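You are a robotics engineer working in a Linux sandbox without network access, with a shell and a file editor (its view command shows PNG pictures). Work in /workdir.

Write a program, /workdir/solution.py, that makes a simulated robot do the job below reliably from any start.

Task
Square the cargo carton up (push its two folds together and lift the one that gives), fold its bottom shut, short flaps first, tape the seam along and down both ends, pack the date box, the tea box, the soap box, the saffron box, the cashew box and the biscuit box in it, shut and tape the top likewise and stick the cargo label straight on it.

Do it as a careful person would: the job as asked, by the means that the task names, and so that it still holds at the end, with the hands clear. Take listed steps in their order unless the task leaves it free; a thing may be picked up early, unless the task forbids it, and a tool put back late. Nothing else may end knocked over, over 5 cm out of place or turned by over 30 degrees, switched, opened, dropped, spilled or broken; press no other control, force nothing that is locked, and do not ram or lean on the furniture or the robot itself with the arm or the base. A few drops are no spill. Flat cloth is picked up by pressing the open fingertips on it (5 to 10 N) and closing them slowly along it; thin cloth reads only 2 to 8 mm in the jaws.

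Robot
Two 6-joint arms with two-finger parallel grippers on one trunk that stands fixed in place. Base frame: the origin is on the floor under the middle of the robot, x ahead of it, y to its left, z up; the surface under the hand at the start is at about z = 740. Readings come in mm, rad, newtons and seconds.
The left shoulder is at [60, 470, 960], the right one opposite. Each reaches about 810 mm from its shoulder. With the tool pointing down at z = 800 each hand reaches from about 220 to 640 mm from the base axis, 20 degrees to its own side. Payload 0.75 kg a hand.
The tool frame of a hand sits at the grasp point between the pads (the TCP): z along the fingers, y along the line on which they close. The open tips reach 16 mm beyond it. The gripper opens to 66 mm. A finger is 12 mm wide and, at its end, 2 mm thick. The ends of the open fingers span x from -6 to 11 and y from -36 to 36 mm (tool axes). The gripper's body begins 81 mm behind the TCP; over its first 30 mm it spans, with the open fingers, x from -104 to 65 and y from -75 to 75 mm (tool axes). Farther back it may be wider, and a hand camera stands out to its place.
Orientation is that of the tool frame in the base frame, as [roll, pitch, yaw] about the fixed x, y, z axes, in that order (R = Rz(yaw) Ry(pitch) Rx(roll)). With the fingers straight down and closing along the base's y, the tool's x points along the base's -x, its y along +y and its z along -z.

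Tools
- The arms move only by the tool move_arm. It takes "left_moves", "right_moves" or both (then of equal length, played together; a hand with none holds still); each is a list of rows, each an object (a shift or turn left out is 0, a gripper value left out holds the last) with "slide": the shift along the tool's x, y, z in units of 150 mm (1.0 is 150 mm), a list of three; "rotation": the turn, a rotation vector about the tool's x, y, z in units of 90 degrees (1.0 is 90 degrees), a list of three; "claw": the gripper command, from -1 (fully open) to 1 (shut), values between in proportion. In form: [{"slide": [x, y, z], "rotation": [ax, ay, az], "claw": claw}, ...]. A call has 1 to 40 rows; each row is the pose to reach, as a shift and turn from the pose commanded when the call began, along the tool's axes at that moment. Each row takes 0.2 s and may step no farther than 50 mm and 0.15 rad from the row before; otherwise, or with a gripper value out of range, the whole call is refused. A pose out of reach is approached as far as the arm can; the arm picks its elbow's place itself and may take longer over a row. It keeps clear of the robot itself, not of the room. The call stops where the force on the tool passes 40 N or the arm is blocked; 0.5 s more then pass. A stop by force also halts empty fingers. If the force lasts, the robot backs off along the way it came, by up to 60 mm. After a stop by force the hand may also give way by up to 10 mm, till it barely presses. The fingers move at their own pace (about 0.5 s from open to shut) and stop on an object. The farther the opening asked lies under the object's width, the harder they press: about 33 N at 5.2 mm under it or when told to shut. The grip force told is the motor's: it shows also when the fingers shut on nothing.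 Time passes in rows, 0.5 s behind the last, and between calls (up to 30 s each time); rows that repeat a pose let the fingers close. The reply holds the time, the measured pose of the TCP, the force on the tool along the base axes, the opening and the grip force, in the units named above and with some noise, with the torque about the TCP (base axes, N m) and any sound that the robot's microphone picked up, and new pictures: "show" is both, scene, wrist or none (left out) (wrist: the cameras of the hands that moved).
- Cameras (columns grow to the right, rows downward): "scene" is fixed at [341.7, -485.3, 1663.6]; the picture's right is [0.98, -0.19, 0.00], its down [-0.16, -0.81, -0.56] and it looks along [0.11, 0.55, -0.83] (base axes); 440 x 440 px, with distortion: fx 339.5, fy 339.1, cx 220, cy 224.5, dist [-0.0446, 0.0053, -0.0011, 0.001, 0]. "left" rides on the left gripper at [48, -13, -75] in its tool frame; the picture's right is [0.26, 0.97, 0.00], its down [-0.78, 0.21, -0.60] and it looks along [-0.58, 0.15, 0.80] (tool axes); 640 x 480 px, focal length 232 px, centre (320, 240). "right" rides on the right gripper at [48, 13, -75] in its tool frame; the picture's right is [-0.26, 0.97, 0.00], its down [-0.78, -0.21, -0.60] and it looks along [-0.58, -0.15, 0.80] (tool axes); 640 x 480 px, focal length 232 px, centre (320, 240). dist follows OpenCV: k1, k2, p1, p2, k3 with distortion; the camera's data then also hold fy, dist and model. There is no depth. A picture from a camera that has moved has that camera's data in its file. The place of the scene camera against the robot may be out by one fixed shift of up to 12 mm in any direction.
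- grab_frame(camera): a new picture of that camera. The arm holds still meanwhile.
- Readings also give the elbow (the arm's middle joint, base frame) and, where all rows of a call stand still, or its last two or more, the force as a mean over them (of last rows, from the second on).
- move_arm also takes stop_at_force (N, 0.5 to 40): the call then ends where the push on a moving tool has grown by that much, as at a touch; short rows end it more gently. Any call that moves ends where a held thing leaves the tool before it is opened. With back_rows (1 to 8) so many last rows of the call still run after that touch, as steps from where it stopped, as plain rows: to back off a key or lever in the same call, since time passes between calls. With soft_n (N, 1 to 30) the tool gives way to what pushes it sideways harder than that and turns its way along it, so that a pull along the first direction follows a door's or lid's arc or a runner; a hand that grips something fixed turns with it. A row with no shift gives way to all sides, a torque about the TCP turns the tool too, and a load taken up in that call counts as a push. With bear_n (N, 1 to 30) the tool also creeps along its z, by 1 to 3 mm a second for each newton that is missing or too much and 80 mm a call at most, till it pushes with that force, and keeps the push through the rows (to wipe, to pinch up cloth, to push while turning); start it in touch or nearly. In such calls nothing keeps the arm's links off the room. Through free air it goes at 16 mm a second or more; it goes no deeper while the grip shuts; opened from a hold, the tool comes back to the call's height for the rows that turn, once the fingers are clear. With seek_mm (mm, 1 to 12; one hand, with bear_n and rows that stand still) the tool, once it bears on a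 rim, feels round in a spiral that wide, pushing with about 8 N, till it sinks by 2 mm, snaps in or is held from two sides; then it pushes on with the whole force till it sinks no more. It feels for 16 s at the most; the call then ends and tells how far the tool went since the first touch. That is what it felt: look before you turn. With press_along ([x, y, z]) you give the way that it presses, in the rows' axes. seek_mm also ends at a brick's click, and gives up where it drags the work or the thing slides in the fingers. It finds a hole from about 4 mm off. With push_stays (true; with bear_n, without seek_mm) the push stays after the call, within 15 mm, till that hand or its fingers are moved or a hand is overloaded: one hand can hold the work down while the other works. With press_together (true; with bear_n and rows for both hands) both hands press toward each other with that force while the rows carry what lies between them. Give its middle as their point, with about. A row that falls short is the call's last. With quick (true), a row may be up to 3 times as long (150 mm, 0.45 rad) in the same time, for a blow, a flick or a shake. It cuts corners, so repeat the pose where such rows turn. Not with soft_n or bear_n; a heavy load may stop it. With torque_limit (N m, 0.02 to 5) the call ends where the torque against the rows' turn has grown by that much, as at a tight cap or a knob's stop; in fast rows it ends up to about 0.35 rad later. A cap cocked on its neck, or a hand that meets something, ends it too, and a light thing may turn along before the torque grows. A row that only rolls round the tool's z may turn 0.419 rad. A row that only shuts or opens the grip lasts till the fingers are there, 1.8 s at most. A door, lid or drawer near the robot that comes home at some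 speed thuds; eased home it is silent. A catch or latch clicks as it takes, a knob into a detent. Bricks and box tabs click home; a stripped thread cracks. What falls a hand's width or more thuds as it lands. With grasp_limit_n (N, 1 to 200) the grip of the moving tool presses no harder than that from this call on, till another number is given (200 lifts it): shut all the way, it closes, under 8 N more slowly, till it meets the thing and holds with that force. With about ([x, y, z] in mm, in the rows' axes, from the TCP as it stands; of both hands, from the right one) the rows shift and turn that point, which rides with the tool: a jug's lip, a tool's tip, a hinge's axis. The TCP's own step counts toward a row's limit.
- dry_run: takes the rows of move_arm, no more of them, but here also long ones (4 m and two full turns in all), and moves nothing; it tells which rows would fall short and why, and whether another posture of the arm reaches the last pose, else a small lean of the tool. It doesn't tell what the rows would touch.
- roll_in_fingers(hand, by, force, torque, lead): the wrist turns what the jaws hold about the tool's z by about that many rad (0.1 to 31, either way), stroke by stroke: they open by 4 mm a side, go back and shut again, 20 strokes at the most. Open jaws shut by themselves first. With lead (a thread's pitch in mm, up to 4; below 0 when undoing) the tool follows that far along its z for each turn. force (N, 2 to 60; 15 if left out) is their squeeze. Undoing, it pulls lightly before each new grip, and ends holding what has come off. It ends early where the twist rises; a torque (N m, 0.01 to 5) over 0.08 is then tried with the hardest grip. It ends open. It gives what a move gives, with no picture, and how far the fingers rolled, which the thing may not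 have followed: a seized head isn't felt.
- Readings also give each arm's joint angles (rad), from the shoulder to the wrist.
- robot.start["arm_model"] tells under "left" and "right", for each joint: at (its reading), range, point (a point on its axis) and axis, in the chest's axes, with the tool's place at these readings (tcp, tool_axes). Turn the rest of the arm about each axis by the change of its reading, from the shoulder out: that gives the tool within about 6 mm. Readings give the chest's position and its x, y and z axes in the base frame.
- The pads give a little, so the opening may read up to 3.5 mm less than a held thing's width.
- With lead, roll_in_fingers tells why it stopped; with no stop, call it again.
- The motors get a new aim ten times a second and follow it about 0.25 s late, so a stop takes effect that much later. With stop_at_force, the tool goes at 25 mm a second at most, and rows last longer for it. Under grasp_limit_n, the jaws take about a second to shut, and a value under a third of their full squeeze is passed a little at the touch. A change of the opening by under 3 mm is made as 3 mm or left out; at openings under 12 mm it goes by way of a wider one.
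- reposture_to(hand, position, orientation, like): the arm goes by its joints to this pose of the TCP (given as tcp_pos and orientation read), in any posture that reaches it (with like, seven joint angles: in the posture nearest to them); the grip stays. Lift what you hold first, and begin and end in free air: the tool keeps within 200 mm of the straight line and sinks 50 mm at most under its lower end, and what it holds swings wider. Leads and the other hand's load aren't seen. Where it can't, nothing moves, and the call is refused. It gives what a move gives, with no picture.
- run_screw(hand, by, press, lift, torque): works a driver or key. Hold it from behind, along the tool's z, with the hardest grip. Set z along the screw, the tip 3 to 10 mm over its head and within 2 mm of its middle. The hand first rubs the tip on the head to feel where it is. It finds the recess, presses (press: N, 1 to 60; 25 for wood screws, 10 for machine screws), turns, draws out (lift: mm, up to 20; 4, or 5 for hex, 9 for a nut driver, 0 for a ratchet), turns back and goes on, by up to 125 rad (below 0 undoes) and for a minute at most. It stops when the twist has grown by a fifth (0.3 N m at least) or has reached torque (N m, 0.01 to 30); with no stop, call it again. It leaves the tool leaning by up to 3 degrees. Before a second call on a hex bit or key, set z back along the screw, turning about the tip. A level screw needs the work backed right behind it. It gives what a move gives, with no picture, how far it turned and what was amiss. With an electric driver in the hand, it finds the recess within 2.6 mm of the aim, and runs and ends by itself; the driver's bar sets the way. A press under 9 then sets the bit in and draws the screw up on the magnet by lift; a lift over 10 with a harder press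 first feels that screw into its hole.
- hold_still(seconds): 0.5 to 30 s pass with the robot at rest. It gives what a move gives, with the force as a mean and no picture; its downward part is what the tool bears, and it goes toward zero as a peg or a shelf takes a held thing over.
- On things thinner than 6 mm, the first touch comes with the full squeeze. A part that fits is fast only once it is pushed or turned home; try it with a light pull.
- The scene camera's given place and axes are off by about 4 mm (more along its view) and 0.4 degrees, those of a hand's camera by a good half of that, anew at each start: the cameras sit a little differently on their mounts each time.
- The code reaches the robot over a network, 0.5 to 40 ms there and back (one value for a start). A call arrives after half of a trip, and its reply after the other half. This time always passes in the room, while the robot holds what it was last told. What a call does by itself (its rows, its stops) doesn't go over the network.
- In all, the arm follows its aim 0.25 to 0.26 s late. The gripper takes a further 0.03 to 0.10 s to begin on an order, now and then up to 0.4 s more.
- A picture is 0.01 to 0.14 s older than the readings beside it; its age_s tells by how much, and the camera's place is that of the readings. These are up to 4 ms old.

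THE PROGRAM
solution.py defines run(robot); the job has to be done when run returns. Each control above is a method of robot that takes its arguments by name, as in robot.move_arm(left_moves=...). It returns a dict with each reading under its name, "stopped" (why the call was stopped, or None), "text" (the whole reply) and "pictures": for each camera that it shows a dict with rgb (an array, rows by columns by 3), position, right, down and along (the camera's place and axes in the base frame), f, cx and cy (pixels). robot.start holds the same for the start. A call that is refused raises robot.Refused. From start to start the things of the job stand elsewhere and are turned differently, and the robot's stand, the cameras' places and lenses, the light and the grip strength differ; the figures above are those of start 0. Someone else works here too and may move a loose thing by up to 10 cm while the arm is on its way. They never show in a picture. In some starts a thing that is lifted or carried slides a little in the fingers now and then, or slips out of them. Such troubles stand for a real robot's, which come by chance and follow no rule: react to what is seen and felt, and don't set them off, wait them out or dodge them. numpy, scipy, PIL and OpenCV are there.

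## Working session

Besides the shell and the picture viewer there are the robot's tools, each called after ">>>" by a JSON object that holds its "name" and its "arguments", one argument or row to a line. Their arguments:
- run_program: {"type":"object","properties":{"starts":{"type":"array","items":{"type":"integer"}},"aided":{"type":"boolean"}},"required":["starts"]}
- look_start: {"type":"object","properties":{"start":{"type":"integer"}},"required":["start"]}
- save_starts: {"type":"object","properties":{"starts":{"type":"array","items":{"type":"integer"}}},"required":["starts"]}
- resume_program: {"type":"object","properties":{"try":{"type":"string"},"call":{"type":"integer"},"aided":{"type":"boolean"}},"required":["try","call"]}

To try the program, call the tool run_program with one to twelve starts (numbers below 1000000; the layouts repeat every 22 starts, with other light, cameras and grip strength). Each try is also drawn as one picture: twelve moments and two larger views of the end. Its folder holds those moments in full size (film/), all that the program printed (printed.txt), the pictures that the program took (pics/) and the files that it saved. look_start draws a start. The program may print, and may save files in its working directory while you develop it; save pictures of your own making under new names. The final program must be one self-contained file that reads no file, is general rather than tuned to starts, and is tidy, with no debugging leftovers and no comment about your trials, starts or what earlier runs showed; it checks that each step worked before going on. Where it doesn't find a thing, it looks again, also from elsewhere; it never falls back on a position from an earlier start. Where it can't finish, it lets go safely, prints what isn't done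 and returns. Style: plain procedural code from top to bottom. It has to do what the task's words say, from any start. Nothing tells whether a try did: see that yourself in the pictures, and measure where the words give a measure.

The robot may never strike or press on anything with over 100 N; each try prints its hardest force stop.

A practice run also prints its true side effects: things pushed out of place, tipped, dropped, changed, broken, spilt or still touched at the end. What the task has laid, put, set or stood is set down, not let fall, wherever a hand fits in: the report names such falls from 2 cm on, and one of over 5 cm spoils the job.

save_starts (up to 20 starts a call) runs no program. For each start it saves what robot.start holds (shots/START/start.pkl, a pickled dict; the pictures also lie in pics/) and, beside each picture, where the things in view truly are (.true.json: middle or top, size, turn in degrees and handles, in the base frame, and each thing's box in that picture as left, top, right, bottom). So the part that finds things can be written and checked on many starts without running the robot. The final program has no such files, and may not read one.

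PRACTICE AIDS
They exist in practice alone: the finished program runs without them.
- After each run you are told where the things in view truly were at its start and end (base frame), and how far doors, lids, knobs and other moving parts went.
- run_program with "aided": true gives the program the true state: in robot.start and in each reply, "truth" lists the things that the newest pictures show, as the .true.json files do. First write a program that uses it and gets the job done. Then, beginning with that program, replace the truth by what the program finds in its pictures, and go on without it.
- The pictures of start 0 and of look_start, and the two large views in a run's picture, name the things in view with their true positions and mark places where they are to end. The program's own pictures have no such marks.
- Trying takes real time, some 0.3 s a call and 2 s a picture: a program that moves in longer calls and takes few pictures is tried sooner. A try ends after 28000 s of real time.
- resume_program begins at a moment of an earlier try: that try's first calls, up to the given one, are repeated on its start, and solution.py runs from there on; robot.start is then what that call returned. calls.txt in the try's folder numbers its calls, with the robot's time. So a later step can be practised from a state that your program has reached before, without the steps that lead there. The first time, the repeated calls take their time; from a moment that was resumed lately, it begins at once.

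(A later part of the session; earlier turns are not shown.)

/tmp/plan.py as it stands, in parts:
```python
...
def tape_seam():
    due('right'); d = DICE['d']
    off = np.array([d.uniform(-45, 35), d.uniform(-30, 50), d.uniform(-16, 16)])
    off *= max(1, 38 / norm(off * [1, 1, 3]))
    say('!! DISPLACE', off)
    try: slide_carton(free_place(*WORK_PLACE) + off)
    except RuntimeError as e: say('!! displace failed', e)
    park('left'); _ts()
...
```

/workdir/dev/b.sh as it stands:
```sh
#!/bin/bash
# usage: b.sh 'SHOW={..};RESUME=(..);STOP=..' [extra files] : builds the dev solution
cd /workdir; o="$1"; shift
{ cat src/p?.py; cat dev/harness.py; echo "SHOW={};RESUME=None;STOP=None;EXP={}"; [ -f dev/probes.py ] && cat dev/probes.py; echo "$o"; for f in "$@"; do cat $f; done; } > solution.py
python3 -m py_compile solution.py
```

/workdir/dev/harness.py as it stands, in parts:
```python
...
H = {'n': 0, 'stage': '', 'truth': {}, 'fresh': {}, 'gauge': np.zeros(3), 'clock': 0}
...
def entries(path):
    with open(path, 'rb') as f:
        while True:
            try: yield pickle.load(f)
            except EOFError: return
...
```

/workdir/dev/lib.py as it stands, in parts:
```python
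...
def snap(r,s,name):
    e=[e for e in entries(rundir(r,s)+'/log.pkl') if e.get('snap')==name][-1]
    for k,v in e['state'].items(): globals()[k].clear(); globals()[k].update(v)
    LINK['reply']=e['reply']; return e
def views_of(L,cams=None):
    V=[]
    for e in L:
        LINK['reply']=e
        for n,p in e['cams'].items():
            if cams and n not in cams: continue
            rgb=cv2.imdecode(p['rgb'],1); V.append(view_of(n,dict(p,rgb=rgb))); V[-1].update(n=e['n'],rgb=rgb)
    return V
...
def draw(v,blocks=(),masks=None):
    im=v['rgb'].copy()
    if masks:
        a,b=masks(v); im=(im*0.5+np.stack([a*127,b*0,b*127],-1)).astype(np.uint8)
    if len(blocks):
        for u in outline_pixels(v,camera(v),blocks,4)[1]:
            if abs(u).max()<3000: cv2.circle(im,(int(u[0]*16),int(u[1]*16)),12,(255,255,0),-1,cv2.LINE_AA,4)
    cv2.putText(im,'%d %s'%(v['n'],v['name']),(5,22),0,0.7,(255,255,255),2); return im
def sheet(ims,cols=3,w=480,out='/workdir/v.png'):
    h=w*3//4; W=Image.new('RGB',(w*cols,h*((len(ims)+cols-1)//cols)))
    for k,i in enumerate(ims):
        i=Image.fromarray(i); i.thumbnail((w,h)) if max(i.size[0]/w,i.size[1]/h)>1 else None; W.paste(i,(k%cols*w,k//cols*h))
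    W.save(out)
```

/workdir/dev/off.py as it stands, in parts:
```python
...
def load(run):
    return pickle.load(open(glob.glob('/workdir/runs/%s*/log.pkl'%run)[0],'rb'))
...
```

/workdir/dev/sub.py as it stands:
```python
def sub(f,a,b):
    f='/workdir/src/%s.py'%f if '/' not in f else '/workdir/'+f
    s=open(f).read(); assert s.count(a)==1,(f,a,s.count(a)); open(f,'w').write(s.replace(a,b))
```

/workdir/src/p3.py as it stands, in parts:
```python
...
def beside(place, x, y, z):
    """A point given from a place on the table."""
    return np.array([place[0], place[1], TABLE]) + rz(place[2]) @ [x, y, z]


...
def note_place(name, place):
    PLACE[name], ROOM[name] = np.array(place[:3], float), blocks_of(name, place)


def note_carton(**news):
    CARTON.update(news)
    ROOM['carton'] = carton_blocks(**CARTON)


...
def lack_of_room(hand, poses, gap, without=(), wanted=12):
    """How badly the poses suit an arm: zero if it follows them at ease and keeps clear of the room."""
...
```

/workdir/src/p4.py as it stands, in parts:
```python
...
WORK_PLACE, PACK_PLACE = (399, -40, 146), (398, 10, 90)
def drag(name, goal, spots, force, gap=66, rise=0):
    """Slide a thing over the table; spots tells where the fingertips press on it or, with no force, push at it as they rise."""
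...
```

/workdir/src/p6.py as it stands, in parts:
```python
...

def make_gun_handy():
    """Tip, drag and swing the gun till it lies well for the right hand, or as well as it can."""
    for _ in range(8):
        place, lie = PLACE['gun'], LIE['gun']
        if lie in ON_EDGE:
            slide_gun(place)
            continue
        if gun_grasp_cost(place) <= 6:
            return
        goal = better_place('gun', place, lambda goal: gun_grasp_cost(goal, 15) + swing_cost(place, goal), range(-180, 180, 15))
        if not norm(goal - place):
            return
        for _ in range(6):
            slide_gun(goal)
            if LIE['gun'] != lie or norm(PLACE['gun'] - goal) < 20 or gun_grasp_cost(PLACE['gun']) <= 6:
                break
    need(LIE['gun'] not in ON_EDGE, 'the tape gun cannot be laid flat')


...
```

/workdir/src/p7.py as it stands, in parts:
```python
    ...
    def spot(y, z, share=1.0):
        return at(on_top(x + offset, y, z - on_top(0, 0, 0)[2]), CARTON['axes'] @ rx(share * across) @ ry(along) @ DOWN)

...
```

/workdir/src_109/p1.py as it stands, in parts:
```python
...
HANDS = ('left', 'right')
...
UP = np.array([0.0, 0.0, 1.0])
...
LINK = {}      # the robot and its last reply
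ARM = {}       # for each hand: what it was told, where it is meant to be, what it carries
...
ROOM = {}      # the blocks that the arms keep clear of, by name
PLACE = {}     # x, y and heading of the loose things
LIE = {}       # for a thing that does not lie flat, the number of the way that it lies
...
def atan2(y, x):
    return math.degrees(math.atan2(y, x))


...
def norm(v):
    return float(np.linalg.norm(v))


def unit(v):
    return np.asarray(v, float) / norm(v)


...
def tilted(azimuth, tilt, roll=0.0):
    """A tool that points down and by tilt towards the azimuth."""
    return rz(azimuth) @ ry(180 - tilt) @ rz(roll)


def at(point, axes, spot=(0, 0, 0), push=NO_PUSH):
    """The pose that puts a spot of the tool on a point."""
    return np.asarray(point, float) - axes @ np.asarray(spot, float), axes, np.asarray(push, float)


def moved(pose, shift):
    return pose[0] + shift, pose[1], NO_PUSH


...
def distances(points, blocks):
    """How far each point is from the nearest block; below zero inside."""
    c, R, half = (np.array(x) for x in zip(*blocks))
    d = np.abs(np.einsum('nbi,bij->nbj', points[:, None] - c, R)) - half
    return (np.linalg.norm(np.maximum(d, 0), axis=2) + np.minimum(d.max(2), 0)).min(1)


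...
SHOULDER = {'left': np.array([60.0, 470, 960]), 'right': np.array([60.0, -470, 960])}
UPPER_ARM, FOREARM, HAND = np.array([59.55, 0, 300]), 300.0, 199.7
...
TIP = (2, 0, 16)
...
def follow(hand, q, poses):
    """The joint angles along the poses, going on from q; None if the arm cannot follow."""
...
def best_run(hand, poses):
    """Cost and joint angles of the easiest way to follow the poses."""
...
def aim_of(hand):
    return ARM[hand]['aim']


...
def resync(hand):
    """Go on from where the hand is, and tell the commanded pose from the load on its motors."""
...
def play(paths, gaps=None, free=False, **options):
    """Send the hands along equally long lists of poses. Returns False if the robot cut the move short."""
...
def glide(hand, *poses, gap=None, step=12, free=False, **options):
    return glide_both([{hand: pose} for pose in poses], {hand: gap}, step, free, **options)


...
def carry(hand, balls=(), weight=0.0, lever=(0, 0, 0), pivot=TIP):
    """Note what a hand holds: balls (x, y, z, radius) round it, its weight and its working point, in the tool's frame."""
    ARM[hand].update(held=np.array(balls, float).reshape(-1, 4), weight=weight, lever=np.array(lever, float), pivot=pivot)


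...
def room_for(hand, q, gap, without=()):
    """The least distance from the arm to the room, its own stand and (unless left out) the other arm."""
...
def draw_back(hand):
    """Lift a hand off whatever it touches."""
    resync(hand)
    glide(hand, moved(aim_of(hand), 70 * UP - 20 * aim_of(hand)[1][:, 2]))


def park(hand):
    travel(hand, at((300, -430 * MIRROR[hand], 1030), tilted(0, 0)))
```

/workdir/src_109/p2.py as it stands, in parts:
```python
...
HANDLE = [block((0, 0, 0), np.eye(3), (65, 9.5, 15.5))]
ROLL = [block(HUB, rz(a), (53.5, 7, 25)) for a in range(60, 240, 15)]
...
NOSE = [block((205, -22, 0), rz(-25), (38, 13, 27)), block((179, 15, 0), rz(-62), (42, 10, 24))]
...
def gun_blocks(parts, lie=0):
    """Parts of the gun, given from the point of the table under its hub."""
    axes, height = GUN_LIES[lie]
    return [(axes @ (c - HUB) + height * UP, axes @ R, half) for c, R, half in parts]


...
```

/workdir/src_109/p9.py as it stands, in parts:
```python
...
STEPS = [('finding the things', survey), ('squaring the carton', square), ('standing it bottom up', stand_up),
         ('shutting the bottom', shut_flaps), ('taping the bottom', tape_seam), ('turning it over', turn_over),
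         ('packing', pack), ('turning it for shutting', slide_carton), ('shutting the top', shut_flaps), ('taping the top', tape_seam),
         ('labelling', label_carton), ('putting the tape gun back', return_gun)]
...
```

View /workdir/v.png

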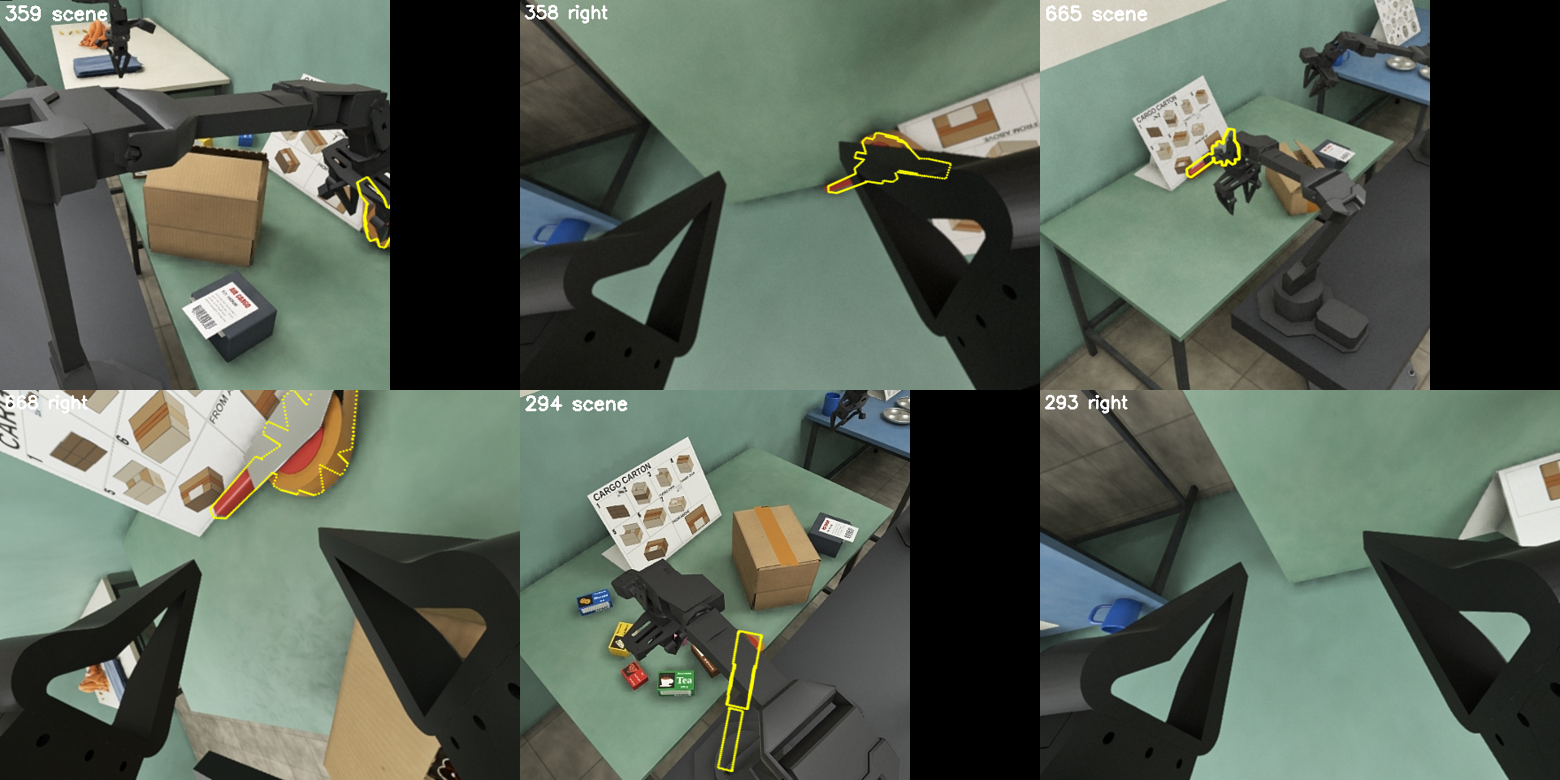

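```bash
cd /workdir; cat > /tmp/e.py <<'EOF'
exec(open('/workdir/dev/sub.py').read())
sub('p1','''    """Lift a hand off whatever it touches."""
    resync(hand)
    glide(hand, moved(aim_of(hand), 70 * UP - 20 * aim_of(hand)[1][:, 2]))
''','''    """Lift a hand off whatever it touches, as far as the arm can follow."""
    resync(hand)
    path = [moved(aim_of(hand), share * (70 * UP - 20 * aim_of(hand)[1][:, 2])) for share in np.linspace(0, 1, 7)[1:]]
    while path and follow(hand, ARM[hand]['q'], path) is None:
        path.pop()
    if path:
        play({hand: path})
''')
sub('p6','''def make_gun_handy():
    """Tip, drag and swing the gun till it lies well for the right hand, or as well as it can."""
    for _ in range(8):
        place, lie = PLACE['gun'], LIE['gun']
''','''def pull_gun():
    """Draw a gun that lies far off nearer, by whichever part of it either hand gets at best."""
    place, parts = PLACE['gun'], gun_blocks(HANDLE + ROLL + NOSE, LIE['gun'])
    grips = [(hand, c + side * 0.7 * half[0] * R[:, 0]) for hand in HANDS for c, R, half in parts for side in (1, -1)]
    hand, (x, y, _) = min(grips, key=lambda g: norm((beside(place, *g[1]) - SHOULDER[g[0]])[:2]))
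    column = np.array([(x, y, z) for z in range(240, 0, -2)])
    goal = place + np.r_[70 * unit((SHOULDER['right'] - place)[:2]), 0]
    drag('gun', goal, {hand: column[np.argmax(distances(column, parts) < 0)]}, 10, 0)
    park('left')


def make_gun_handy():
    """Pull, tip, drag and swing the gun till it lies well for the right hand, or as well as it can."""
    for _ in range(10):
        place, lie = PLACE['gun'], LIE['gun']
        if norm((place - SHOULDER['right'])[:2]) > 735:
            pull_gun()
            continue
''')
EOF
python /tmp/e.py
cat > dev/mid.py <<'EOF'
# MID = (call, lie): go on with tape_seam from the middle of the stage
def mid():
    L = [e for e in entries(glob.glob('/workdir/runs/%s*/log.pkl' % RESUME[0])[0]) if e.get('n') == MID[0] and 'snap' not in e][0]
    LINK['reply'] = H['real']; PLACE.update(L['place']); note_carton(**L['carton']); H['n'] = MID[0]
    for h in HANDS: carry(h); resync(h)
    LIE['gun'] = MID[1]; note_place('gun', PLACE['gun'])
    _fp = free_place
    globals()['free_place'] = lambda *a: np.array(WORK_PLACE, float)
    tape_seam()
STEPS[4 if RESUME[1] == 'tape1' else 9] = ('x', mid)
EOF
dev/b.sh "SHOW={};RESUME=('111_start193','tape2');STOP='label';MID=(686,1)" dev/mid.py
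```

```text
(no output)
```

>>> {"name": "resume_program", "arguments": {
  "try": "111_start193",
  "call": 686,
  "aided": true
}}

```text
start 193: the program ran to its end; ended at 1858 s after 6 calls; force stops 0; side effects: none; picture: runs/112_start193/film.png
truly, at the start (base frame, mm): cargo carton middle [470.0, 135.0, 742.0], turned -90.0 degrees; date box middle [499.0, 539.0, 758.0], turned 81.0 degrees; cargo carton inside top [425.0, 135.0, 828.0], turned -90.0 degrees; tea box middle [314.0, 501.0, 760.0], turned -101.0 degrees; soap box middle [408.0, 320.0, 755.0], turned 5.0 degrees; saffron box middle [636.0, 523.0, 751.0], turned 153.0 degrees; cashew box middle [503.0, 422.0, 759.0], turned 122.0 degrees; biscuit box middle [656.0, 339.0, 757.0], turned -107.0 degrees; cargo label middle [370.0, -265.0, 815.0], turned -90.0 degrees; cargo carton back bottom flap middle [376.0, -35.0, 752.0], turned to 0.0 degrees (shut 90.0, open 0.0); cargo carton front bottom flap middle [376.0, 135.0, 742.0], turned to 0.0 degrees (shut 90.0, open 0.0); cargo carton left bottom flap middle [380.0, 170.0, 749.0], turned to 0.0 degrees (shut 90.0, open 0.0); cargo carton back wall middle [470.0, -35.0, 752.0], turned to 178.0 degrees (shut 90.0, open 0.0); cargo carton left wall middle [470.0, 170.0, 749.0], turned to 2.0 degrees (shut 90.0, open 0.0); cargo carton back top flap middle [564.0, -35.0, 752.0], turned to 0.0 degrees (shut 90.0, open 0.0); cargo carton front top flap middle [564.0, 135.0, 742.0], turned to 0.0 degrees (shut 90.0, open 0.0)
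truly, at the end (base frame, mm): cargo carton middle [442.0, 29.0, 792.0], turned -32.0 degrees; date box middle [325.0, -54.0, 765.0], turned 148.0 degrees; tea box middle [371.0, 9.0, 767.0], turned -33.0 degrees; soap box middle [416.0, -111.0, 762.0], turned -26.0 degrees; saffron box middle [459.0, -42.0, 758.0], turned 144.0 degrees; cashew box middle [405.0, -112.0, 796.0], turned -33.0 degrees; biscuit box middle [463.0, -37.0, 787.0], turned 145.0 degrees; cargo label middle [370.0, -265.0, 815.0], turned -90.0 degrees; label feeder middle [396.0, -265.0, 777.0], turned -90.0 degrees; cargo carton back top flap middle [368.0, -89.0, 869.0], turned to 52.6 degrees (shut 90.0, open 0.0); cargo carton back wall middle [350.0, -118.0, 792.0], turned to 90.4 degrees (shut 90.0, open 0.0); cargo carton right top flap middle [462.0, -87.0, 841.0], turned to 87.7 degrees (shut 90.0, open 0.0)
truly, parts that move: cargo carton back bottom flap turns from 90 (shut) to 0 (open) degrees: 0 at the start, -2.7 to 90.3 on the way, 90 at the end; cargo carton front bottom flap turns from 90 (shut) to 0 (open) degrees: 0 at the start, -1.5 to 90.3 on the way, 90 at the end; cargo carton left bottom flap turns from 90 (shut) to 0 (open) degrees: 0 at the start, 0 to 113.9 on the way, 89.7 at the end; cargo carton back wall turns from 90 (shut) to 0 (open) degrees: 178 at the start, 45 to 178 on the way, 90.4 at the end; cargo carton left wall turns from 90 (shut) to 0 (open) degrees: 2 at the start, 2 to 135 on the way, 89.6 at the end; cargo carton back top flap turns from 90 (shut) to 0 (open) degrees: 0 at the start, -2.7 to 90.3 on the way, 52.6 at the end; cargo carton front top flap turns from 90 (shut) to 0 (open) degrees: 0 at the start, -0.5 to 90.3 on the way, 52.6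 at the end; cargo carton left top flap turns from 90 (shut) to 0 (open) degrees: 0 at the start, 0 to 114 on the way, 87.7 at the end
Stopped, as a pose is out of the right arm's reach. Not done: tape2, label, home.
```

```bash
cd /workdir; cut -c1-200 runs/112_start193/out.txt; cat > /tmp/g.py <<'EOF'
exec(open('/workdir/dev/lib.py').read())
snap('112',193,'end')
place, parts = PLACE['gun'], gun_blocks(HANDLE + ROLL + NOSE, LIE['gun'])
grips = [(hand, c + side * 0.7 * half[0] * R[:, 0]) for hand in HANDS for c, R, half in parts for side in (1, -1)]
hand, (x, y, _) = min(grips, key=lambda g: norm((beside(place, *g[1]) - SHOULDER[g[0]])[:2]))
column = np.array([(x, y, z) for z in range(240, 0, -2)]); top=column[np.argmax(distances(column, parts) < 0)]
p=beside(place,*top); way=p-SHOULDER[hand]; print(hand,top,p,norm(way[:2]))
for tilt in range(55,91,5):
    ps=[at(p+l*UP,tilted(atan2(way[1],way[0]),tilt),TIP) for l in (50,0)]
    run=best_run(hand,ps)[1]
    print(tilt,[round(norm(q[0]-q[1][:,2]*HAND-SHOULDER[hand])) for q in ps],None if run is None else (run[:,[2,4]].ravel(),round(lack_of_room(hand,ps,0,('gun','table')),1),round(room_for(hand,run[1],0,('gun',)+HANDS))))
EOF
python /tmp/g.py
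```

```text
560 == tape2 1477 s
686 drag gun [742.5 -30.1 -89.2] [683.7 -68.  -89.2]
686 NEED come_over/travel/need:2130 a pose is out of the right arm's reach
692 == end 1858 s, cpu 2
right [ 18.7 -32.4  54. ] [710.3 -49.3 794. ] 774.5691454106203
55 [599, 600] None
60 [589, 591] None
65 [580, 585] None
70 [574, 580] None
75 [570, 577] None
80 [568, 577] None
85 [568, 578] None
90 [570, 582] None
```

```bash
cd /workdir; python - <<'EOF'
import pickle,numpy as np
s=pickle.load(open('/workdir/shots/0/start.pkl','rb'))
for j in s['arm_model']['right']['joints'] if 'joints' in s['arm_model']['right'] else []: print(np.degrees(j['range']).round(1),end=' ')
EOF
cat > /tmp/e.py <<'EOF'
exec(open('/workdir/dev/sub.py').read())
sub('p6','''    grips = [(hand, c + side * 0.7 * half[0] * R[:, 0]) for hand in HANDS for c, R, half in parts for side in (1, -1)]
    hand, (x, y, _) = min(grips, key=lambda g: norm((beside(place, *g[1]) - SHOULDER[g[0]])[:2]))
''','''    spots = [(hand, c + out * half[0] * R[:, 0]) for out in (0.5, -0.5, 0.7, -0.7, 0.87, -0.87) for hand in HANDS for c, R, half in parts]
    hand, (x, y, _) = min(spots, key=lambda spot: max(740, norm((beside(place, *spot[1]) - SHOULDER[spot[0]])[:2])))
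''')
EOF
python /tmp/e.py; dev/b.sh "SHOW={};RESUME=('111_start193','tape2');STOP='label';MID=(686,1)" dev/mid.py
```

```text
(no output)
```

>>> {"name": "resume_program", "arguments": {
  "try": "111_start193",
  "call": 686,
  "aided": true
}}

```text
start 193: the program ran to its end; ended at 1951 s after 21 calls; force stops 0; side effects: none; picture: runs/113_start193/film.png
truly, at the start (base frame, mm): cargo carton middle [470.0, 135.0, 742.0], turned -90.0 degrees; date box middle [499.0, 539.0, 758.0], turned 81.0 degrees; cargo carton inside top [425.0, 135.0, 828.0], turned -90.0 degrees; tea box middle [314.0, 501.0, 760.0], turned -101.0 degrees; soap box middle [408.0, 320.0, 755.0], turned 5.0 degrees; saffron box middle [636.0, 523.0, 751.0], turned 153.0 degrees; cashew box middle [503.0, 422.0, 759.0], turned 122.0 degrees; biscuit box middle [656.0, 339.0, 757.0], turned -107.0 degrees; cargo label middle [370.0, -265.0, 815.0], turned -90.0 degrees; cargo carton back bottom flap middle [376.0, -35.0, 752.0], turned to 0.0 degrees (shut 90.0, open 0.0); cargo carton front bottom flap middle [376.0, 135.0, 742.0], turned to 0.0 degrees (shut 90.0, open 0.0); cargo carton left bottom flap middle [380.0, 170.0, 749.0], turned to 0.0 degrees (shut 90.0, open 0.0); cargo carton back wall middle [470.0, -35.0, 752.0], turned to 178.0 degrees (shut 90.0, open 0.0); cargo carton left wall middle [470.0, 170.0, 749.0], turned to 2.0 degrees (shut 90.0, open 0.0); cargo carton back top flap middle [564.0, -35.0, 752.0], turned to 0.0 degrees (shut 90.0, open 0.0); cargo carton front top flap middle [564.0, 135.0, 742.0], turned to 0.0 degrees (shut 90.0, open 0.0)
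truly, at the end (base frame, mm): cargo carton middle [442.0, 29.0, 792.0], turned -32.0 degrees; cashew box middle [405.0, -112.0, 796.0], turned -33.0 degrees; cargo label middle [370.0, -265.0, 815.0], turned -90.0 degrees; label feeder middle [396.0, -265.0, 777.0], turned -90.0 degrees; cargo carton back top flap middle [368.0, -89.0, 869.0], turned to 52.6 degrees (shut 90.0, open 0.0); cargo carton back wall middle [350.0, -118.0, 792.0], turned to 90.4 degrees (shut 90.0, open 0.0); cargo carton right top flap middle [462.0, -87.0, 841.0], turned to 87.7 degrees (shut 90.0, open 0.0)
truly, parts that move: cargo carton back bottom flap turns from 90 (shut) to 0 (open) degrees: 0 at the start, 0 to 0 on the way, 0 at the end; cargo carton front bottom flap turns from 90 (shut) to 0 (open) degrees: 0 at the start, 0 to 0 on the way, 0 at the end; cargo carton left bottom flap turns from 90 (shut) to 0 (open) degrees: 0 at the start, 0 to 89.7 on the way, 89.7 at the end; cargo carton back wall turns from 90 (shut) to 0 (open) degrees: 178 at the start, 90.4 to 178 on the way, 90.4 at the end; cargo carton left wall turns from 90 (shut) to 0 (open) degrees: 2 at the start, 2 to 89.6 on the way, 89.6 at the end; cargo carton back top flap turns from 90 (shut) to 0 (open) degrees: 0 at the start, 0 to 52.6 on the way, 52.6 at the end; cargo carton front top flap turns from 90 (shut) to 0 (open) degrees: 0 at the start, 0 to 52.6 on the way, 52.6 at the end; cargo carton right top flap turns from 90 (shut) to 0 (open) degrees: 87.7 at the start, 87.7 to 87.7 on the way, 87.7 at the end
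Stopped, as a pose is out of the right arm's reach. Not done: tape2, label, home.
```

```bash
cd /workdir; cut -c1-200 runs/113_start193/out.txt; python - <<'EOF'
import pickle,numpy as np
s=pickle.load(open('/workdir/shots/0/start.pkl','rb')); m=s['arm_model']['right']
print([np.degrees(j['range']).round(1).tolist() for j in (m if isinstance(m,list) else [v for v in m.values() if isinstance(v,list) and isinstance(v[0],dict)][0])] if not isinstance(m,dict) or 'range' not in m else np.degrees(m['range']).round(1).tolist())
EOF
```

```text
560 == tape2 1477 s
686 drag gun [742.5 -30.1 -89.2] [683.7 -68.  -89.2]
691 locate gun lie 1 [743.4 -29.4 -90.6] off 2 err [-4.1 -5.5  1.4] calls 2
695 !! pull_gun/drag/drag:1120 None right hand out of reach, approached as far as the arm can: row 4 (row 4: the arm can't take that pose from this posture; short by 4.0 mm and 0.017 rad)
700 locate gun lie 1 [746.9 -29.3 -91.9] off 74 err [-3.  -6.   1.1] calls 2
701 drag gun [746.9 -29.3 -91.9] [688.  -67.1 -91.9]
701 NEED come_over/travel/need:2130 a pose is out of the right arm's reach
707 == end 1951 s, cpu 63
[[-175.0, 175.0], [-104.0, 70.0], [0.0, 0.0], [2.0, 178.0], [-175.0, 175.0], [-105.0, 126.0], [-175.0, 175.0]]
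```

```bash
cd /workdir; dev/b.sh "SHOW={};RESUME=('111_start170','tape1');STOP='flip';MID=(377,2)" dev/mid.py
```

```text
(no output)
```

>>> {"name": "resume_program", "arguments": {
  "try": "111_start170",
  "call": 377,
  "aided": true
}}

```text
start 170: the program ran to its end; ended at 2827 s after 296 calls; force stops 0; side effects: none; picture: runs/114_start170/film.png
truly, at the start (base frame, mm): cargo carton middle [379.0, 94.0, 742.0], turned -62.0 degrees; date box middle [321.0, 297.0, 758.0], turned -12.0 degrees; cargo carton inside top [340.0, 73.0, 828.0], turned -62.0 degrees; tea box middle [330.0, 413.0, 760.0], turned -136.0 degrees; soap box middle [448.0, 299.0, 755.0], turned 9.0 degrees; saffron box middle [430.0, 470.0, 751.0], turned -7.0 degrees; cashew box middle [532.0, 422.0, 759.0], turned -59.0 degrees; biscuit box middle [701.0, 401.0, 757.0], turned -116.0 degrees; cargo label middle [303.0, -315.0, 815.0], turned -76.0 degrees; cargo carton left bottom flap middle [283.0, 82.0, 749.0], turned to 0.0 degrees (shut 90.0, open 0.0); cargo carton front bottom flap middle [296.0, 50.0, 742.0], turned to 0.0 degrees (shut 90.0, open 0.0); cargo carton left wall middle [362.0, 125.0, 749.0], turned to 2.0 degrees (shut 90.0, open 0.0); cargo carton back bottom flap middle [377.0, -100.0, 752.0], turned to 0.0 degrees (shut 90.0, open 0.0); cargo carton back wall middle [460.0, -55.0, 752.0], turned to 178.0 degrees (shut 90.0, open 0.0); cargo carton right bottom flap middle [397.0, -129.0, 745.0], turned to -0.0 degrees (shut 90.0, open 0.0); cargo carton left top flap middle [441.0, 168.0, 749.0], turned to 0.0 degrees (shut 90.0, open 0.0)
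truly, at the end (base frame, mm): cargo carton middle [336.0, -112.0, 876.0], turned -33.0 degrees; date box middle [321.0, 297.0, 758.0], turned -12.0 degrees; tea box middle [330.0, 413.0, 760.0], turned -136.0 degrees; soap box middle [448.0, 299.0, 755.0], turned 9.0 degrees; saffron box middle [430.0, 470.0, 751.0], turned -7.0 degrees; cashew box middle [532.0, 422.0, 759.0], turned -59.0 degrees; biscuit box middle [701.0, 401.0, 757.0], turned -116.0 degrees; cargo label middle [303.0, -315.0, 815.0], turned -76.0 degrees; label feeder middle [328.0, -309.0, 777.0], turned -76.0 degrees; cargo carton front bottom flap middle [355.0, -83.0, 953.0], turned to 53.0 degrees (shut 90.0, open 0.0); cargo carton right bottom flap middle [453.0, -83.0, 924.0], turned to 88.9 degrees (shut 90.0, open 0.0); cargo carton front top flap middle [337.0, -112.0, 783.0], turned to 0.4 degrees (shut 90.0, open 0.0); cargo carton left wall middle [284.0, 25.0, 876.0], turned to 87.7 degrees (shut 90.0, open 0.0)
truly, parts that move: cargo carton left bottom flap turns from 90 (shut) to 0 (open) degrees: 0 at the start, 0 to 111.8 on the way, 88.9 at the end; cargo carton front bottom flap turns from 90 (shut) to 0 (open) degrees: 0 at the start, -1.5 to 90.3 on the way, 53 at the end; cargo carton left wall turns from 90 (shut) to 0 (open) degrees: 2 at the start, 2 to 110.1 on the way, 87.7 at the end; cargo carton back bottom flap turns from 90 (shut) to 0 (open) degrees: 0 at the start, -2.6 to 90.3 on the way, 53 at the end; cargo carton back wall turns from 90 (shut) to 0 (open) degrees: 178 at the start, 45 to 178 on the way, 92.3 at the end; cargo carton right bottom flap turns from 90 (shut) to 0 (open) degrees: -0 at the start, -0 to 111.7 on the way, 88.9 at the end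; cargo carton left top flap turns from 90 (shut) to 0 (open) degrees: 0 at the start, 0 to 0 on the way, -0 at the end; cargo carton front top flap turns from 90 (shut) to 0 (open) degrees: 0 at the start, 0 to 8.3 on the way, 0.4 at the end
Stopped, as the tape gun cannot be laid flat. Not done: tape1, flip, pack, slide, shut2, tape2, label, home.
```

```bash
cd /workdir; grep -v "^[0-9]* \(see\|roll\|gun\) " runs/114_start170/out.txt | cut -c1-200
```

```text
141 == tape1 324 s
377 drag gun [ 807.6 -208.2  149.2] [ 741.5 -231.4  149.2]
389 locate gun lie 2 [ 807.9 -207.3  148.1] off 1 err [14.  10.  12.1] calls 9
405 locate gun lie 2 [ 807.6 -207.6  147. ] off 70 err [12.3  7.5 11. ] calls 9
406 drag gun [ 807.6 -207.6  147. ] [ 741.6 -230.8  147. ]
418 locate gun lie 2 [ 807.4 -207.2  147.3] off 1 err [12.5  8.5 11.3] calls 9
434 locate gun lie 2 [ 808.4 -207.2  149.1] off 71 err [15.6 11.9 13.1] calls 9
435 drag gun [ 808.4 -207.2  149.1] [ 742.3 -230.4  149.1]
447 locate gun lie 2 [ 807.3 -207.5  147.7] off 2 err [12.9  9.  11.7] calls 9
463 locate gun lie 2 [ 807.5 -207.5  146.2] off 69 err [11.2  6.2 10.2] calls 9
464 drag gun [ 807.5 -207.5  146.2] [ 741.4 -230.7  146.2]
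476 locate gun lie 2 [ 807.4 -207.4  146.8] off 1 err [12.   7.5 10.8] calls 9
492 locate gun lie 2 [ 807.2 -208.   149.4] off 70 err [14.8 11.7 13.4] calls 9
493 drag gun [ 807.2 -208.   149.4] [ 741.2 -231.1  149.4]
505 locate gun lie 2 [ 807.7 -208.   149.2] off 0 err [15.  11.4 13.2] calls 9
521 locate gun lie 2 [ 806.  -207.7  149.8] off 69 err [14.  12.8 13.8] calls 9
522 drag gun [ 806.  -207.7  149.8] [ 739.9 -230.9  149.8]
534 locate gun lie 2 [ 807.5 -207.2  146.5] off 4 err [11.7  7.  10.5] calls 9
550 locate gun lie 2 [ 807.1 -207.8  148.3] off 71 err [13.4  9.8 12.3] calls 9
551 drag gun [ 807.1 -207.8  148.3] [ 741.  -231.   148.3]
563 locate gun lie 2 [ 807.1 -207.8  149. ] off 1 err [14.3 11.2 13. ] calls 9
579 locate gun lie 2 [ 806.7 -208.1  149.6] off 70 err [14.5 12.  13.6] calls 9
580 drag gun [ 806.7 -208.1  149.6] [ 740.6 -231.3  149.6]
592 locate gun lie 2 [ 806.8 -207.3  148.6] off 1 err [13.4 10.9 12.6] calls 9
608 locate gun lie 2 [ 807.6 -208.3  148.7] off 71 err [14.4 10.  12.7] calls 9
609 drag gun [ 807.6 -208.3  148.7] [ 741.6 -231.5  148.7]
621 locate gun lie 2 [ 807.6 -207.9  149. ] off 1 err [14.7 11.  13. ] calls 9
637 locate gun lie 2 [ 807.9 -207.1  147.7] off 71 err [13.5  9.4 11.7] calls 9
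638 drag gun [ 807.9 -207.1  147.7] [ 741.9 -230.3  147.7]
650 locate gun lie 2 [ 807.6 -207.2  146.1] off 2 err [11.3  6.4 10.1] calls 9
666 locate gun lie 2 [ 808.2 -207.3  148.9] off 70 err [15.2 11.4 12.9] calls 9
667 NEED take_gun/make_gun_handy/need:2130 the tape gun cannot be laid flat
673 == end 2827 s, cpu 1133
```

```bash
cd /workdir; cat > /tmp/g.py <<'EOF'
exec(open('/workdir/dev/lib.py').read())
L=load('114',170); snap('114',170,'end')
V=views_of([e for e in L if 378<=e['n']<=397 and e['cams']])
print([(v['n'],v['name']) for v in V])
for e in L:
    if 389<=e['n']<=395 and e['call']=='move_arm': print(e['n'],np.array(e['right_tcp_pos']),e['right_wrist_force'],e['aim']['right'][0],round(math.degrees(math.acos(-e['aim']['right'][1][2,2]))))
R=[v for v in V if v['name']=='right']
sheet([draw(v,ROOM['gun']) for v in (R[0],R[-2])],2,640)
EOF
python /tmp/g.py
```

```text
[(379, 'scene'), (380, 'right'), (382, 'right'), (384, 'right'), (386, 'right'), (388, 'right'), (389, 'scene'), (395, 'scene'), (396, 'right')]
390 [ 717.3 -167.4  956.8] [-3.0, -0.7, 0.4] [ 728.6 -171.6  959.8] 50
391 [ 717.3 -166.2  910.7] [-0.4, 0.5, 1.2] [ 729.7 -169.4  921.8] 50
392 [ 710.7 -170.7  873.5] [0.8, 1.0, 1.7] [ 729.7 -169.4  909.8] 50
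393 [ 652.  -195.   911.9] [0.8, -0.7, -2.0] [ 662.6 -194.8  921.8] 50
394 [ 652.  -196.5  971.1] [0.2, 0.0, -1.8] [ 662.6 -194.8  979.8] 50
```

View /workdir/v.png

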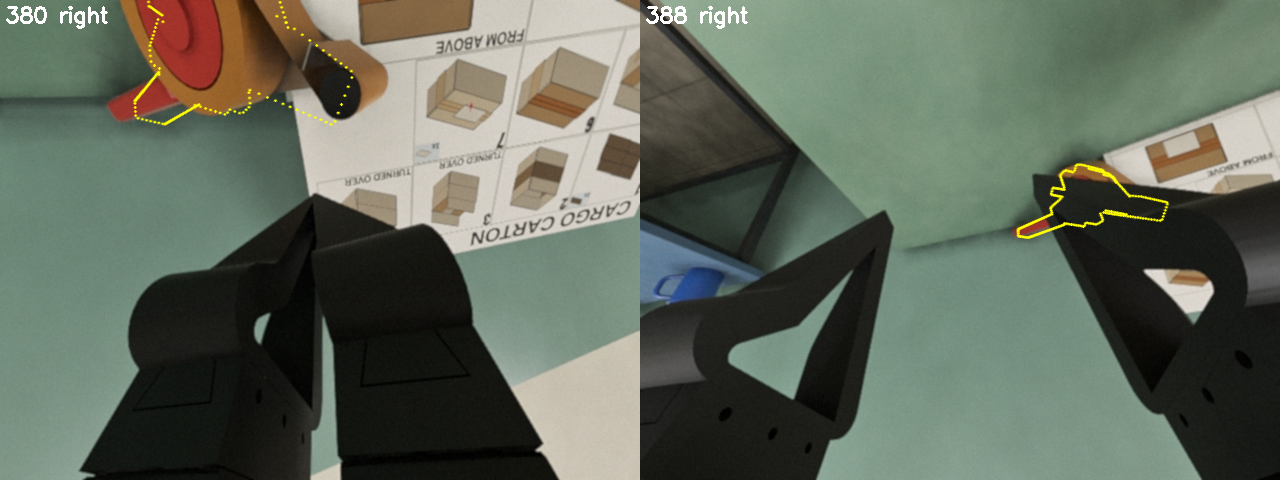

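```bash
cd /workdir; cat > /tmp/e.py <<'EOF'
exec(open('/workdir/dev/sub.py').read())
sub('p6','''parts) < 0)]}, 10, 0)''','''parts) < 0)]}, 10, 40)''')
sub('p6','for out in (0.5, -0.5, 0.7, -0.7, 0.87, -0.87) for hand','for out in (0.4, -0.4, 0.75, -0.75) for hand')
EOF
python /tmp/e.py; sed -i 's/^    tape_seam()$/    globals()["range"] = lambda *a: __builtins__["range"](*a) if a != (10,) else __builtins__["range"](5)\n    tape_seam()/' dev/mid.py; sed -i '/globals()\["range"\]/d' dev/mid.py; dev/b.sh "SHOW={};RESUME=('111_start170','tape1');STOP='flip';MID=(377,2)" dev/mid.py
```

```text
(no output)
```

>>> {"name": "resume_program", "arguments": {
  "try": "111_start170",
  "call": 377,
  "aided": true
}}

```text
start 170: the program ran to its end; ended at 3006 s after 296 calls; force stops 0; side effects: none; picture: runs/115_start170/film.png
truly, at the start (base frame, mm): cargo carton middle [379.0, 94.0, 742.0], turned -62.0 degrees; date box middle [321.0, 297.0, 758.0], turned -12.0 degrees; cargo carton inside top [340.0, 73.0, 828.0], turned -62.0 degrees; tea box middle [330.0, 413.0, 760.0], turned -136.0 degrees; soap box middle [448.0, 299.0, 755.0], turned 9.0 degrees; saffron box middle [430.0, 470.0, 751.0], turned -7.0 degrees; cashew box middle [532.0, 422.0, 759.0], turned -59.0 degrees; biscuit box middle [701.0, 401.0, 757.0], turned -116.0 degrees; cargo label middle [303.0, -315.0, 815.0], turned -76.0 degrees; cargo carton left bottom flap middle [283.0, 82.0, 749.0], turned to 0.0 degrees (shut 90.0, open 0.0); cargo carton front bottom flap middle [296.0, 50.0, 742.0], turned to 0.0 degrees (shut 90.0, open 0.0); cargo carton left wall middle [362.0, 125.0, 749.0], turned to 2.0 degrees (shut 90.0, open 0.0); cargo carton back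 bottom flap middle [377.0, -100.0, 752.0], turned to 0.0 degrees (shut 90.0, open 0.0); cargo carton back wall middle [460.0, -55.0, 752.0], turned to 178.0 degrees (shut 90.0, open 0.0); cargo carton right bottom flap middle [397.0, -129.0, 745.0], turned to -0.0 degrees (shut 90.0, open 0.0); cargo carton left top flap middle [441.0, 168.0, 749.0], turned to 0.0 degrees (shut 90.0, open 0.0)
truly, at the end (base frame, mm): cargo carton middle [336.0, -112.0, 876.0], turned -33.0 degrees; date box middle [321.0, 297.0, 758.0], turned -12.0 degrees; tea box middle [330.0, 413.0, 760.0], turned -136.0 degrees; soap box middle [448.0, 299.0, 755.0], turned 9.0 degrees; saffron box middle [430.0, 470.0, 751.0], turned -7.0 degrees; cashew box middle [532.0, 422.0, 759.0], turned -59.0 degrees; biscuit box middle [701.0, 401.0, 757.0], turned -116.0 degrees; cargo label middle [303.0, -315.0, 815.0], turned -76.0 degrees; label feeder middle [328.0, -309.0, 777.0], turned -76.0 degrees; cargo carton front bottom flap middle [355.0, -83.0, 953.0], turned to 53.0 degrees (shut 90.0, open 0.0); cargo carton right bottom flap middle [453.0, -83.0, 924.0], turned to 88.9 degrees (shut 90.0, open 0.0); cargo carton front top flap middle [337.0, -112.0, 783.0], turned to 0.4 degrees (shut 90.0, open 0.0); cargo carton left wall middle [284.0, 25.0, 876.0], turned to 87.7 degrees (shut 90.0, open 0.0)
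truly, parts that move: cargo carton left bottom flap turns from 90 (shut) to 0 (open) degrees: 0 at the start, 0 to 88.9 on the way, 88.9 at the end; cargo carton front bottom flap turns from 90 (shut) to 0 (open) degrees: 0 at the start, 0 to 53 on the way, 53 at the end; cargo carton left wall turns from 90 (shut) to 0 (open) degrees: 2 at the start, 2 to 87.7 on the way, 87.7 at the end; cargo carton back bottom flap turns from 90 (shut) to 0 (open) degrees: 0 at the start, 0 to 53 on the way, 53 at the end; cargo carton back wall turns from 90 (shut) to 0 (open) degrees: 178 at the start, 92.3 to 178 on the way, 92.3 at the end; cargo carton right bottom flap turns from 90 (shut) to 0 (open) degrees: -0 at the start, -0 to 88.9 on the way, 88.9 at the end; cargo carton left top flap turns from 90 (shut) to 0 (open) degrees: 0 at the start, 0 to 0 on the way, 0 at the end; cargo carton right wall turns from 90 (shut) to 0 (open) degrees: 87.7 at the start, 87.7 to 87.7 on the way, 87.7 at the end
Stopped, as the tape gun cannot be laid flat. Not done: tape1, flip, pack, slide, shut2, tape2, label, home.
```

```bash
cd /workdir; grep -v "^[0-9]* \(see\|roll\|gun\) " runs/115_start170/out.txt | cut -c1-150 | head -40
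```

```text
141 == tape1 324 s
377 drag gun [ 807.6 -208.2  149.2] [ 741.5 -231.4  149.2]
389 locate gun lie 2 [ 808.9 -208.3  150. ] off 2 err [17.1 12.4 14. ] calls 9
405 locate gun lie 2 [ 807.4 -208.2  149.4] off 70 err [15.  11.4 13.4] calls 9
406 drag gun [ 807.4 -208.2  149.4] [ 741.4 -231.4  149.4]
418 locate gun lie 2 [ 808.2 -207.9  148.9] off 1 err [15.1 10.8 12.9] calls 9
434 locate gun lie 2 [ 807.5 -207.4  146.8] off 70 err [12.   7.4 10.8] calls 9
435 drag gun [ 807.5 -207.4  146.8] [ 741.5 -230.6  146.8]
447 locate gun lie 2 [ 807.2 -207.3  146.2] off 1 err [10.9  6.4 10.2] calls 9
463 locate gun lie 2 [ 807.1 -207.7  149.2] off 69 err [14.4 11.6 13.2] calls 9
464 drag gun [ 807.1 -207.7  149.2] [ 741.  -230.9  149.2]
476 locate gun lie 2 [ 807.9 -208.   149.6] off 1 err [15.7 12.1 13.6] calls 9
492 locate gun lie 2 [ 807.5 -207.3  146.9] off 71 err [12.1  7.7 10.9] calls 9
493 drag gun [ 807.5 -207.3  146.9] [ 741.4 -230.5  146.9]
505 locate gun lie 2 [ 807.8 -208.2  148.4] off 2 err [14.2  9.6 12.4] calls 9
521 locate gun lie 2 [ 807.8 -207.5  146.2] off 70 err [11.5  6.2 10.2] calls 9
522 drag gun [ 807.8 -207.5  146.2] [ 741.7 -230.7  146.2]
534 locate gun lie 2 [ 807.6 -207.2  146.4] off 0 err [11.6  6.8 10.4] calls 9
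550 locate gun lie 2 [ 806.6 -207.6  147.8] off 69 err [12.3  8.9 11.8] calls 9
551 drag gun [ 806.6 -207.6  147.8] [ 740.6 -230.8  147.8]
563 locate gun lie 2 [ 807.  -207.1  146.5] off 1 err [11.1  7.1 10.5] calls 9
579 locate gun lie 2 [ 806.9 -208.1  149.2] off 70 err [14.2 11.2 13.2] calls 9
580 drag gun [ 806.9 -208.1  149.2] [ 740.8 -231.3  149.2]
592 locate gun lie 2 [ 808.1 -207.2  146.8] off 3 err [12.6  7.6 10.8] calls 9
608 locate gun lie 2 [ 807.3 -207.5  147.7] off 71 err [12.9  9.  11.7] calls 9
609 drag gun [ 807.3 -207.5  147.7] [ 741.3 -230.7  147.7]
621 locate gun lie 2 [ 807.7 -207.3  148.2] off 1 err [13.9 10.1 12.2] calls 9
637 locate gun lie 2 [ 806.9 -207.5  149.2] off 70 err [14.2 11.8 13.2] calls 9
638 drag gun [ 806.9 -207.5  149.2] [ 740.9 -230.7  149.2]
650 locate gun lie 2 [ 807.6 -207.8  146.6] off 3 err [11.9  6.6 10.6] calls 9
666 locate gun lie 2 [ 807.9 -207.4  146.4] off 71 err [12.   6.7 10.4] calls 9
667 NEED take_gun/make_gun_handy/need:2130 the tape gun cannot be laid flat
673 == end 3006 s, cpu 1311
```

```bash
cd /workdir; cat > /tmp/e.py <<'EOF'
import re
s=open('/workdir/src/p6.py').read()
a=s.index('def pull_gun():'); b=s.index('def make_gun_handy():')
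s=s[:a]+s[b:]
s=s.replace('"""Pull, tip, drag and swing','"""Tip, drag and swing').replace('''        if norm((place - SHOULDER['right'])[:2]) > 735:
            pull_gun()
            continue
''','').replace('''as well as it can."""
    for _ in range(10):''','''as well as it can."""
    for _ in range(8):''')
open('/workdir/src/p6.py','w').write(s)
EOF
python /tmp/e.py; diff -r src_109 src | grep -c '^[<>]'; grep -n pull_gun src/*; diff src_109/p6.py src/p6.py
dev/b.sh "SHOW={};RESUME=('111_start189','tape2');STOP='label';MID=(735,1)" dev/mid.py
```

```text
74
182c182
< def lay_tape():
---
> def lay_tape(place):
187a188
>     need(off_from(place) < 30, 'the carton has shifted')
245,246c246,247
<     taped = False
<     for _ in range(7):
---
>     taped, place = False, free_place(*WORK_PLACE)
>     for _ in range(10):
250c251
<                 lay_tape()
---
>                 lay_tape(place)
259a261,262
>         if laid_down and off_from(place) > 24:
>             slide_carton(place)
```

>>> {"name": "resume_program", "arguments": {
  "try": "111_start189",
  "call": 735,
  "aided": true
}}

```text
start 189: the program ran to its end; ended at 2406 s after 129 calls; force stops 0; side effects: none; picture: runs/116_start189/film.png
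truly, at the start (base frame, mm): cargo carton middle [470.0, 135.0, 742.0], turned -90.0 degrees; date box middle [479.0, 538.0, 758.0], turned 166.0 degrees; cargo carton inside top [425.0, 135.0, 828.0], turned -90.0 degrees; tea box middle [357.0, 393.0, 760.0], turned 179.0 degrees; soap box middle [395.0, 310.0, 755.0], turned -21.0 degrees; saffron box middle [651.0, 513.0, 751.0], turned -160.0 degrees; cashew box middle [545.0, 437.0, 759.0], turned -111.0 degrees; biscuit box middle [653.0, 427.0, 757.0], turned 173.0 degrees; cargo label middle [370.0, -265.0, 815.0], turned -90.0 degrees; cargo carton back bottom flap middle [376.0, -35.0, 752.0], turned to 0.0 degrees (shut 90.0, open 0.0); cargo carton right bottom flap middle [380.0, -70.0, 745.0], turned to -0.0 degrees (shut 90.0, open 0.0); cargo carton front bottom flap middle [376.0, 135.0, 742.0], turned to 0.0 degrees (shut 90.0, open 0.0); cargo carton left bottom flap middle [380.0, 170.0, 749.0], turned to 0.0 degrees (shut 90.0, open 0.0); cargo carton back wall middle [470.0, -35.0, 752.0], turned to 178.0 degrees (shut 90.0, open 0.0); cargo carton right wall middle [470.0, -70.0, 745.0], turned to 2.0 degrees (shut 90.0, open 0.0); cargo carton left wall middle [470.0, 170.0, 749.0], turned to 2.0 degrees (shut 90.0, open 0.0)
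truly, at the end (base frame, mm): cargo label middle [370.0, -265.0, 815.0], turned -90.0 degrees; cargo carton right wall middle [502.0, -110.0, 792.0], turned to 89.6 degrees (shut 90.0, open 0.0); cargo carton right top flap middle [466.0, -87.0, 839.0], turned to 90.0 degrees (shut 90.0, open 0.0); label feeder middle [396.0, -265.0, 777.0], turned -90.0 degrees; cargo carton back top flap middle [376.0, -83.0, 843.0], turned to 90.2 degrees (shut 90.0, open 0.0); red tape gun middle [624.0, -372.0, 769.0], turned 81.0 degrees; cargo carton back wall middle [354.0, -119.0, 792.0], turned to 90.4 degrees (shut 90.0, open 0.0); cargo carton front top flap middle [422.0, -8.0, 843.0], turned to 90.3 degrees (shut 90.0, open 0.0); cargo carton left top flap middle [333.0, -3.0, 839.0], turned to 90.0 degrees (shut 90.0, open 0.0); cargo carton left wall middle [296.0, 19.0, 792.0], turned to 89.6 degrees (shut 90.0, open 0.0); leaflet middle [848.0, 56.0, 873.0], turned -84.0 degrees
truly, parts that move: cargo carton back bottom flap turns from 90 (shut) to 0 (open) degrees: 0 at the start, -2.6 to 90.3 on the way, 90 at the end; cargo carton right bottom flap turns from 90 (shut) to 0 (open) degrees: -0 at the start, -0 to 110.9 on the way, 89.7 at the end; cargo carton front bottom flap turns from 90 (shut) to 0 (open) degrees: 0 at the start, -1.5 to 90.3 on the way, 90 at the end; cargo carton left bottom flap turns from 90 (shut) to 0 (open) degrees: 0 at the start, 0 to 113 on the way, 89.7 at the end; cargo carton back wall turns from 90 (shut) to 0 (open) degrees: 178 at the start, 45 to 178 on the way, 90.4 at the end; cargo carton right wall turns from 90 (shut) to 0 (open) degrees: 2 at the start, 2 to 135 on the way, 89.6 at the end; cargo carton left wall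 turns from 90 (shut) to 0 (open) degrees: 2 at the start, 2 to 109.5 on the way, 89.6 at the end; cargo carton left top flap turns from 90 (shut) to 0 (open) degrees: 0 at the start, 0 to 113.7 on the way, 90 at the end
Taping is broken off, as the carton has shifted.
```

```bash
cd /workdir; grep -v "^[0-9]* \(see\|roll\|gun\) " runs/116_start189/out.txt | cut -c1-150 | head -40
```

```text
590 == tape2 1670 s
738 locate gun lie 1 [ 519.4 -368.4   35.8] off 8 err [ 4.2  0.9 -0.2] calls 0
749 locate gun lie 0 [ 548.1 -398.5   39. ] off inf err [ 5.1  2.3 -0. ] calls 2
764 NEED tape_seam/lay_tape/need:2116 the carton has shifted
774 locate gun lie 0 [ 620.6 -341.6   79.4] off 6 err [ 0.1  2.7 -0.6] calls 0
792 tape False [0.0, 0.0, 0.0, 0.0, 0.0, 0.01, 0.0, 0.0, 0.0]
844 !! mid/tape_seam/lay_tape:1658 None heard: snap
864 tape True [0.91, 0.91, 0.91, 0.91, 0.91, 0.91]
864 == label 2406 s
864 == end 2406 s, cpu 47
```

```bash
cd /workdir; cp -r src src_117; cat src/p?.py > solution.py; python3 -m py_compile solution.py; awk 'length>140{print FILENAME": "FNR}' solution.py; python3 -m pyflakes solution.py 2>&1 | head; grep -n "open(\|pickle\|truth\|import " solution.py; wc -l solution.py
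```

```text
python3.13: No module named pyflakes
9:import math
11:import cv2
12:import numpy as np
13:from scipy.optimize import least_squares
14:from scipy.spatial.transform import Rotation
2074 solution.py
```

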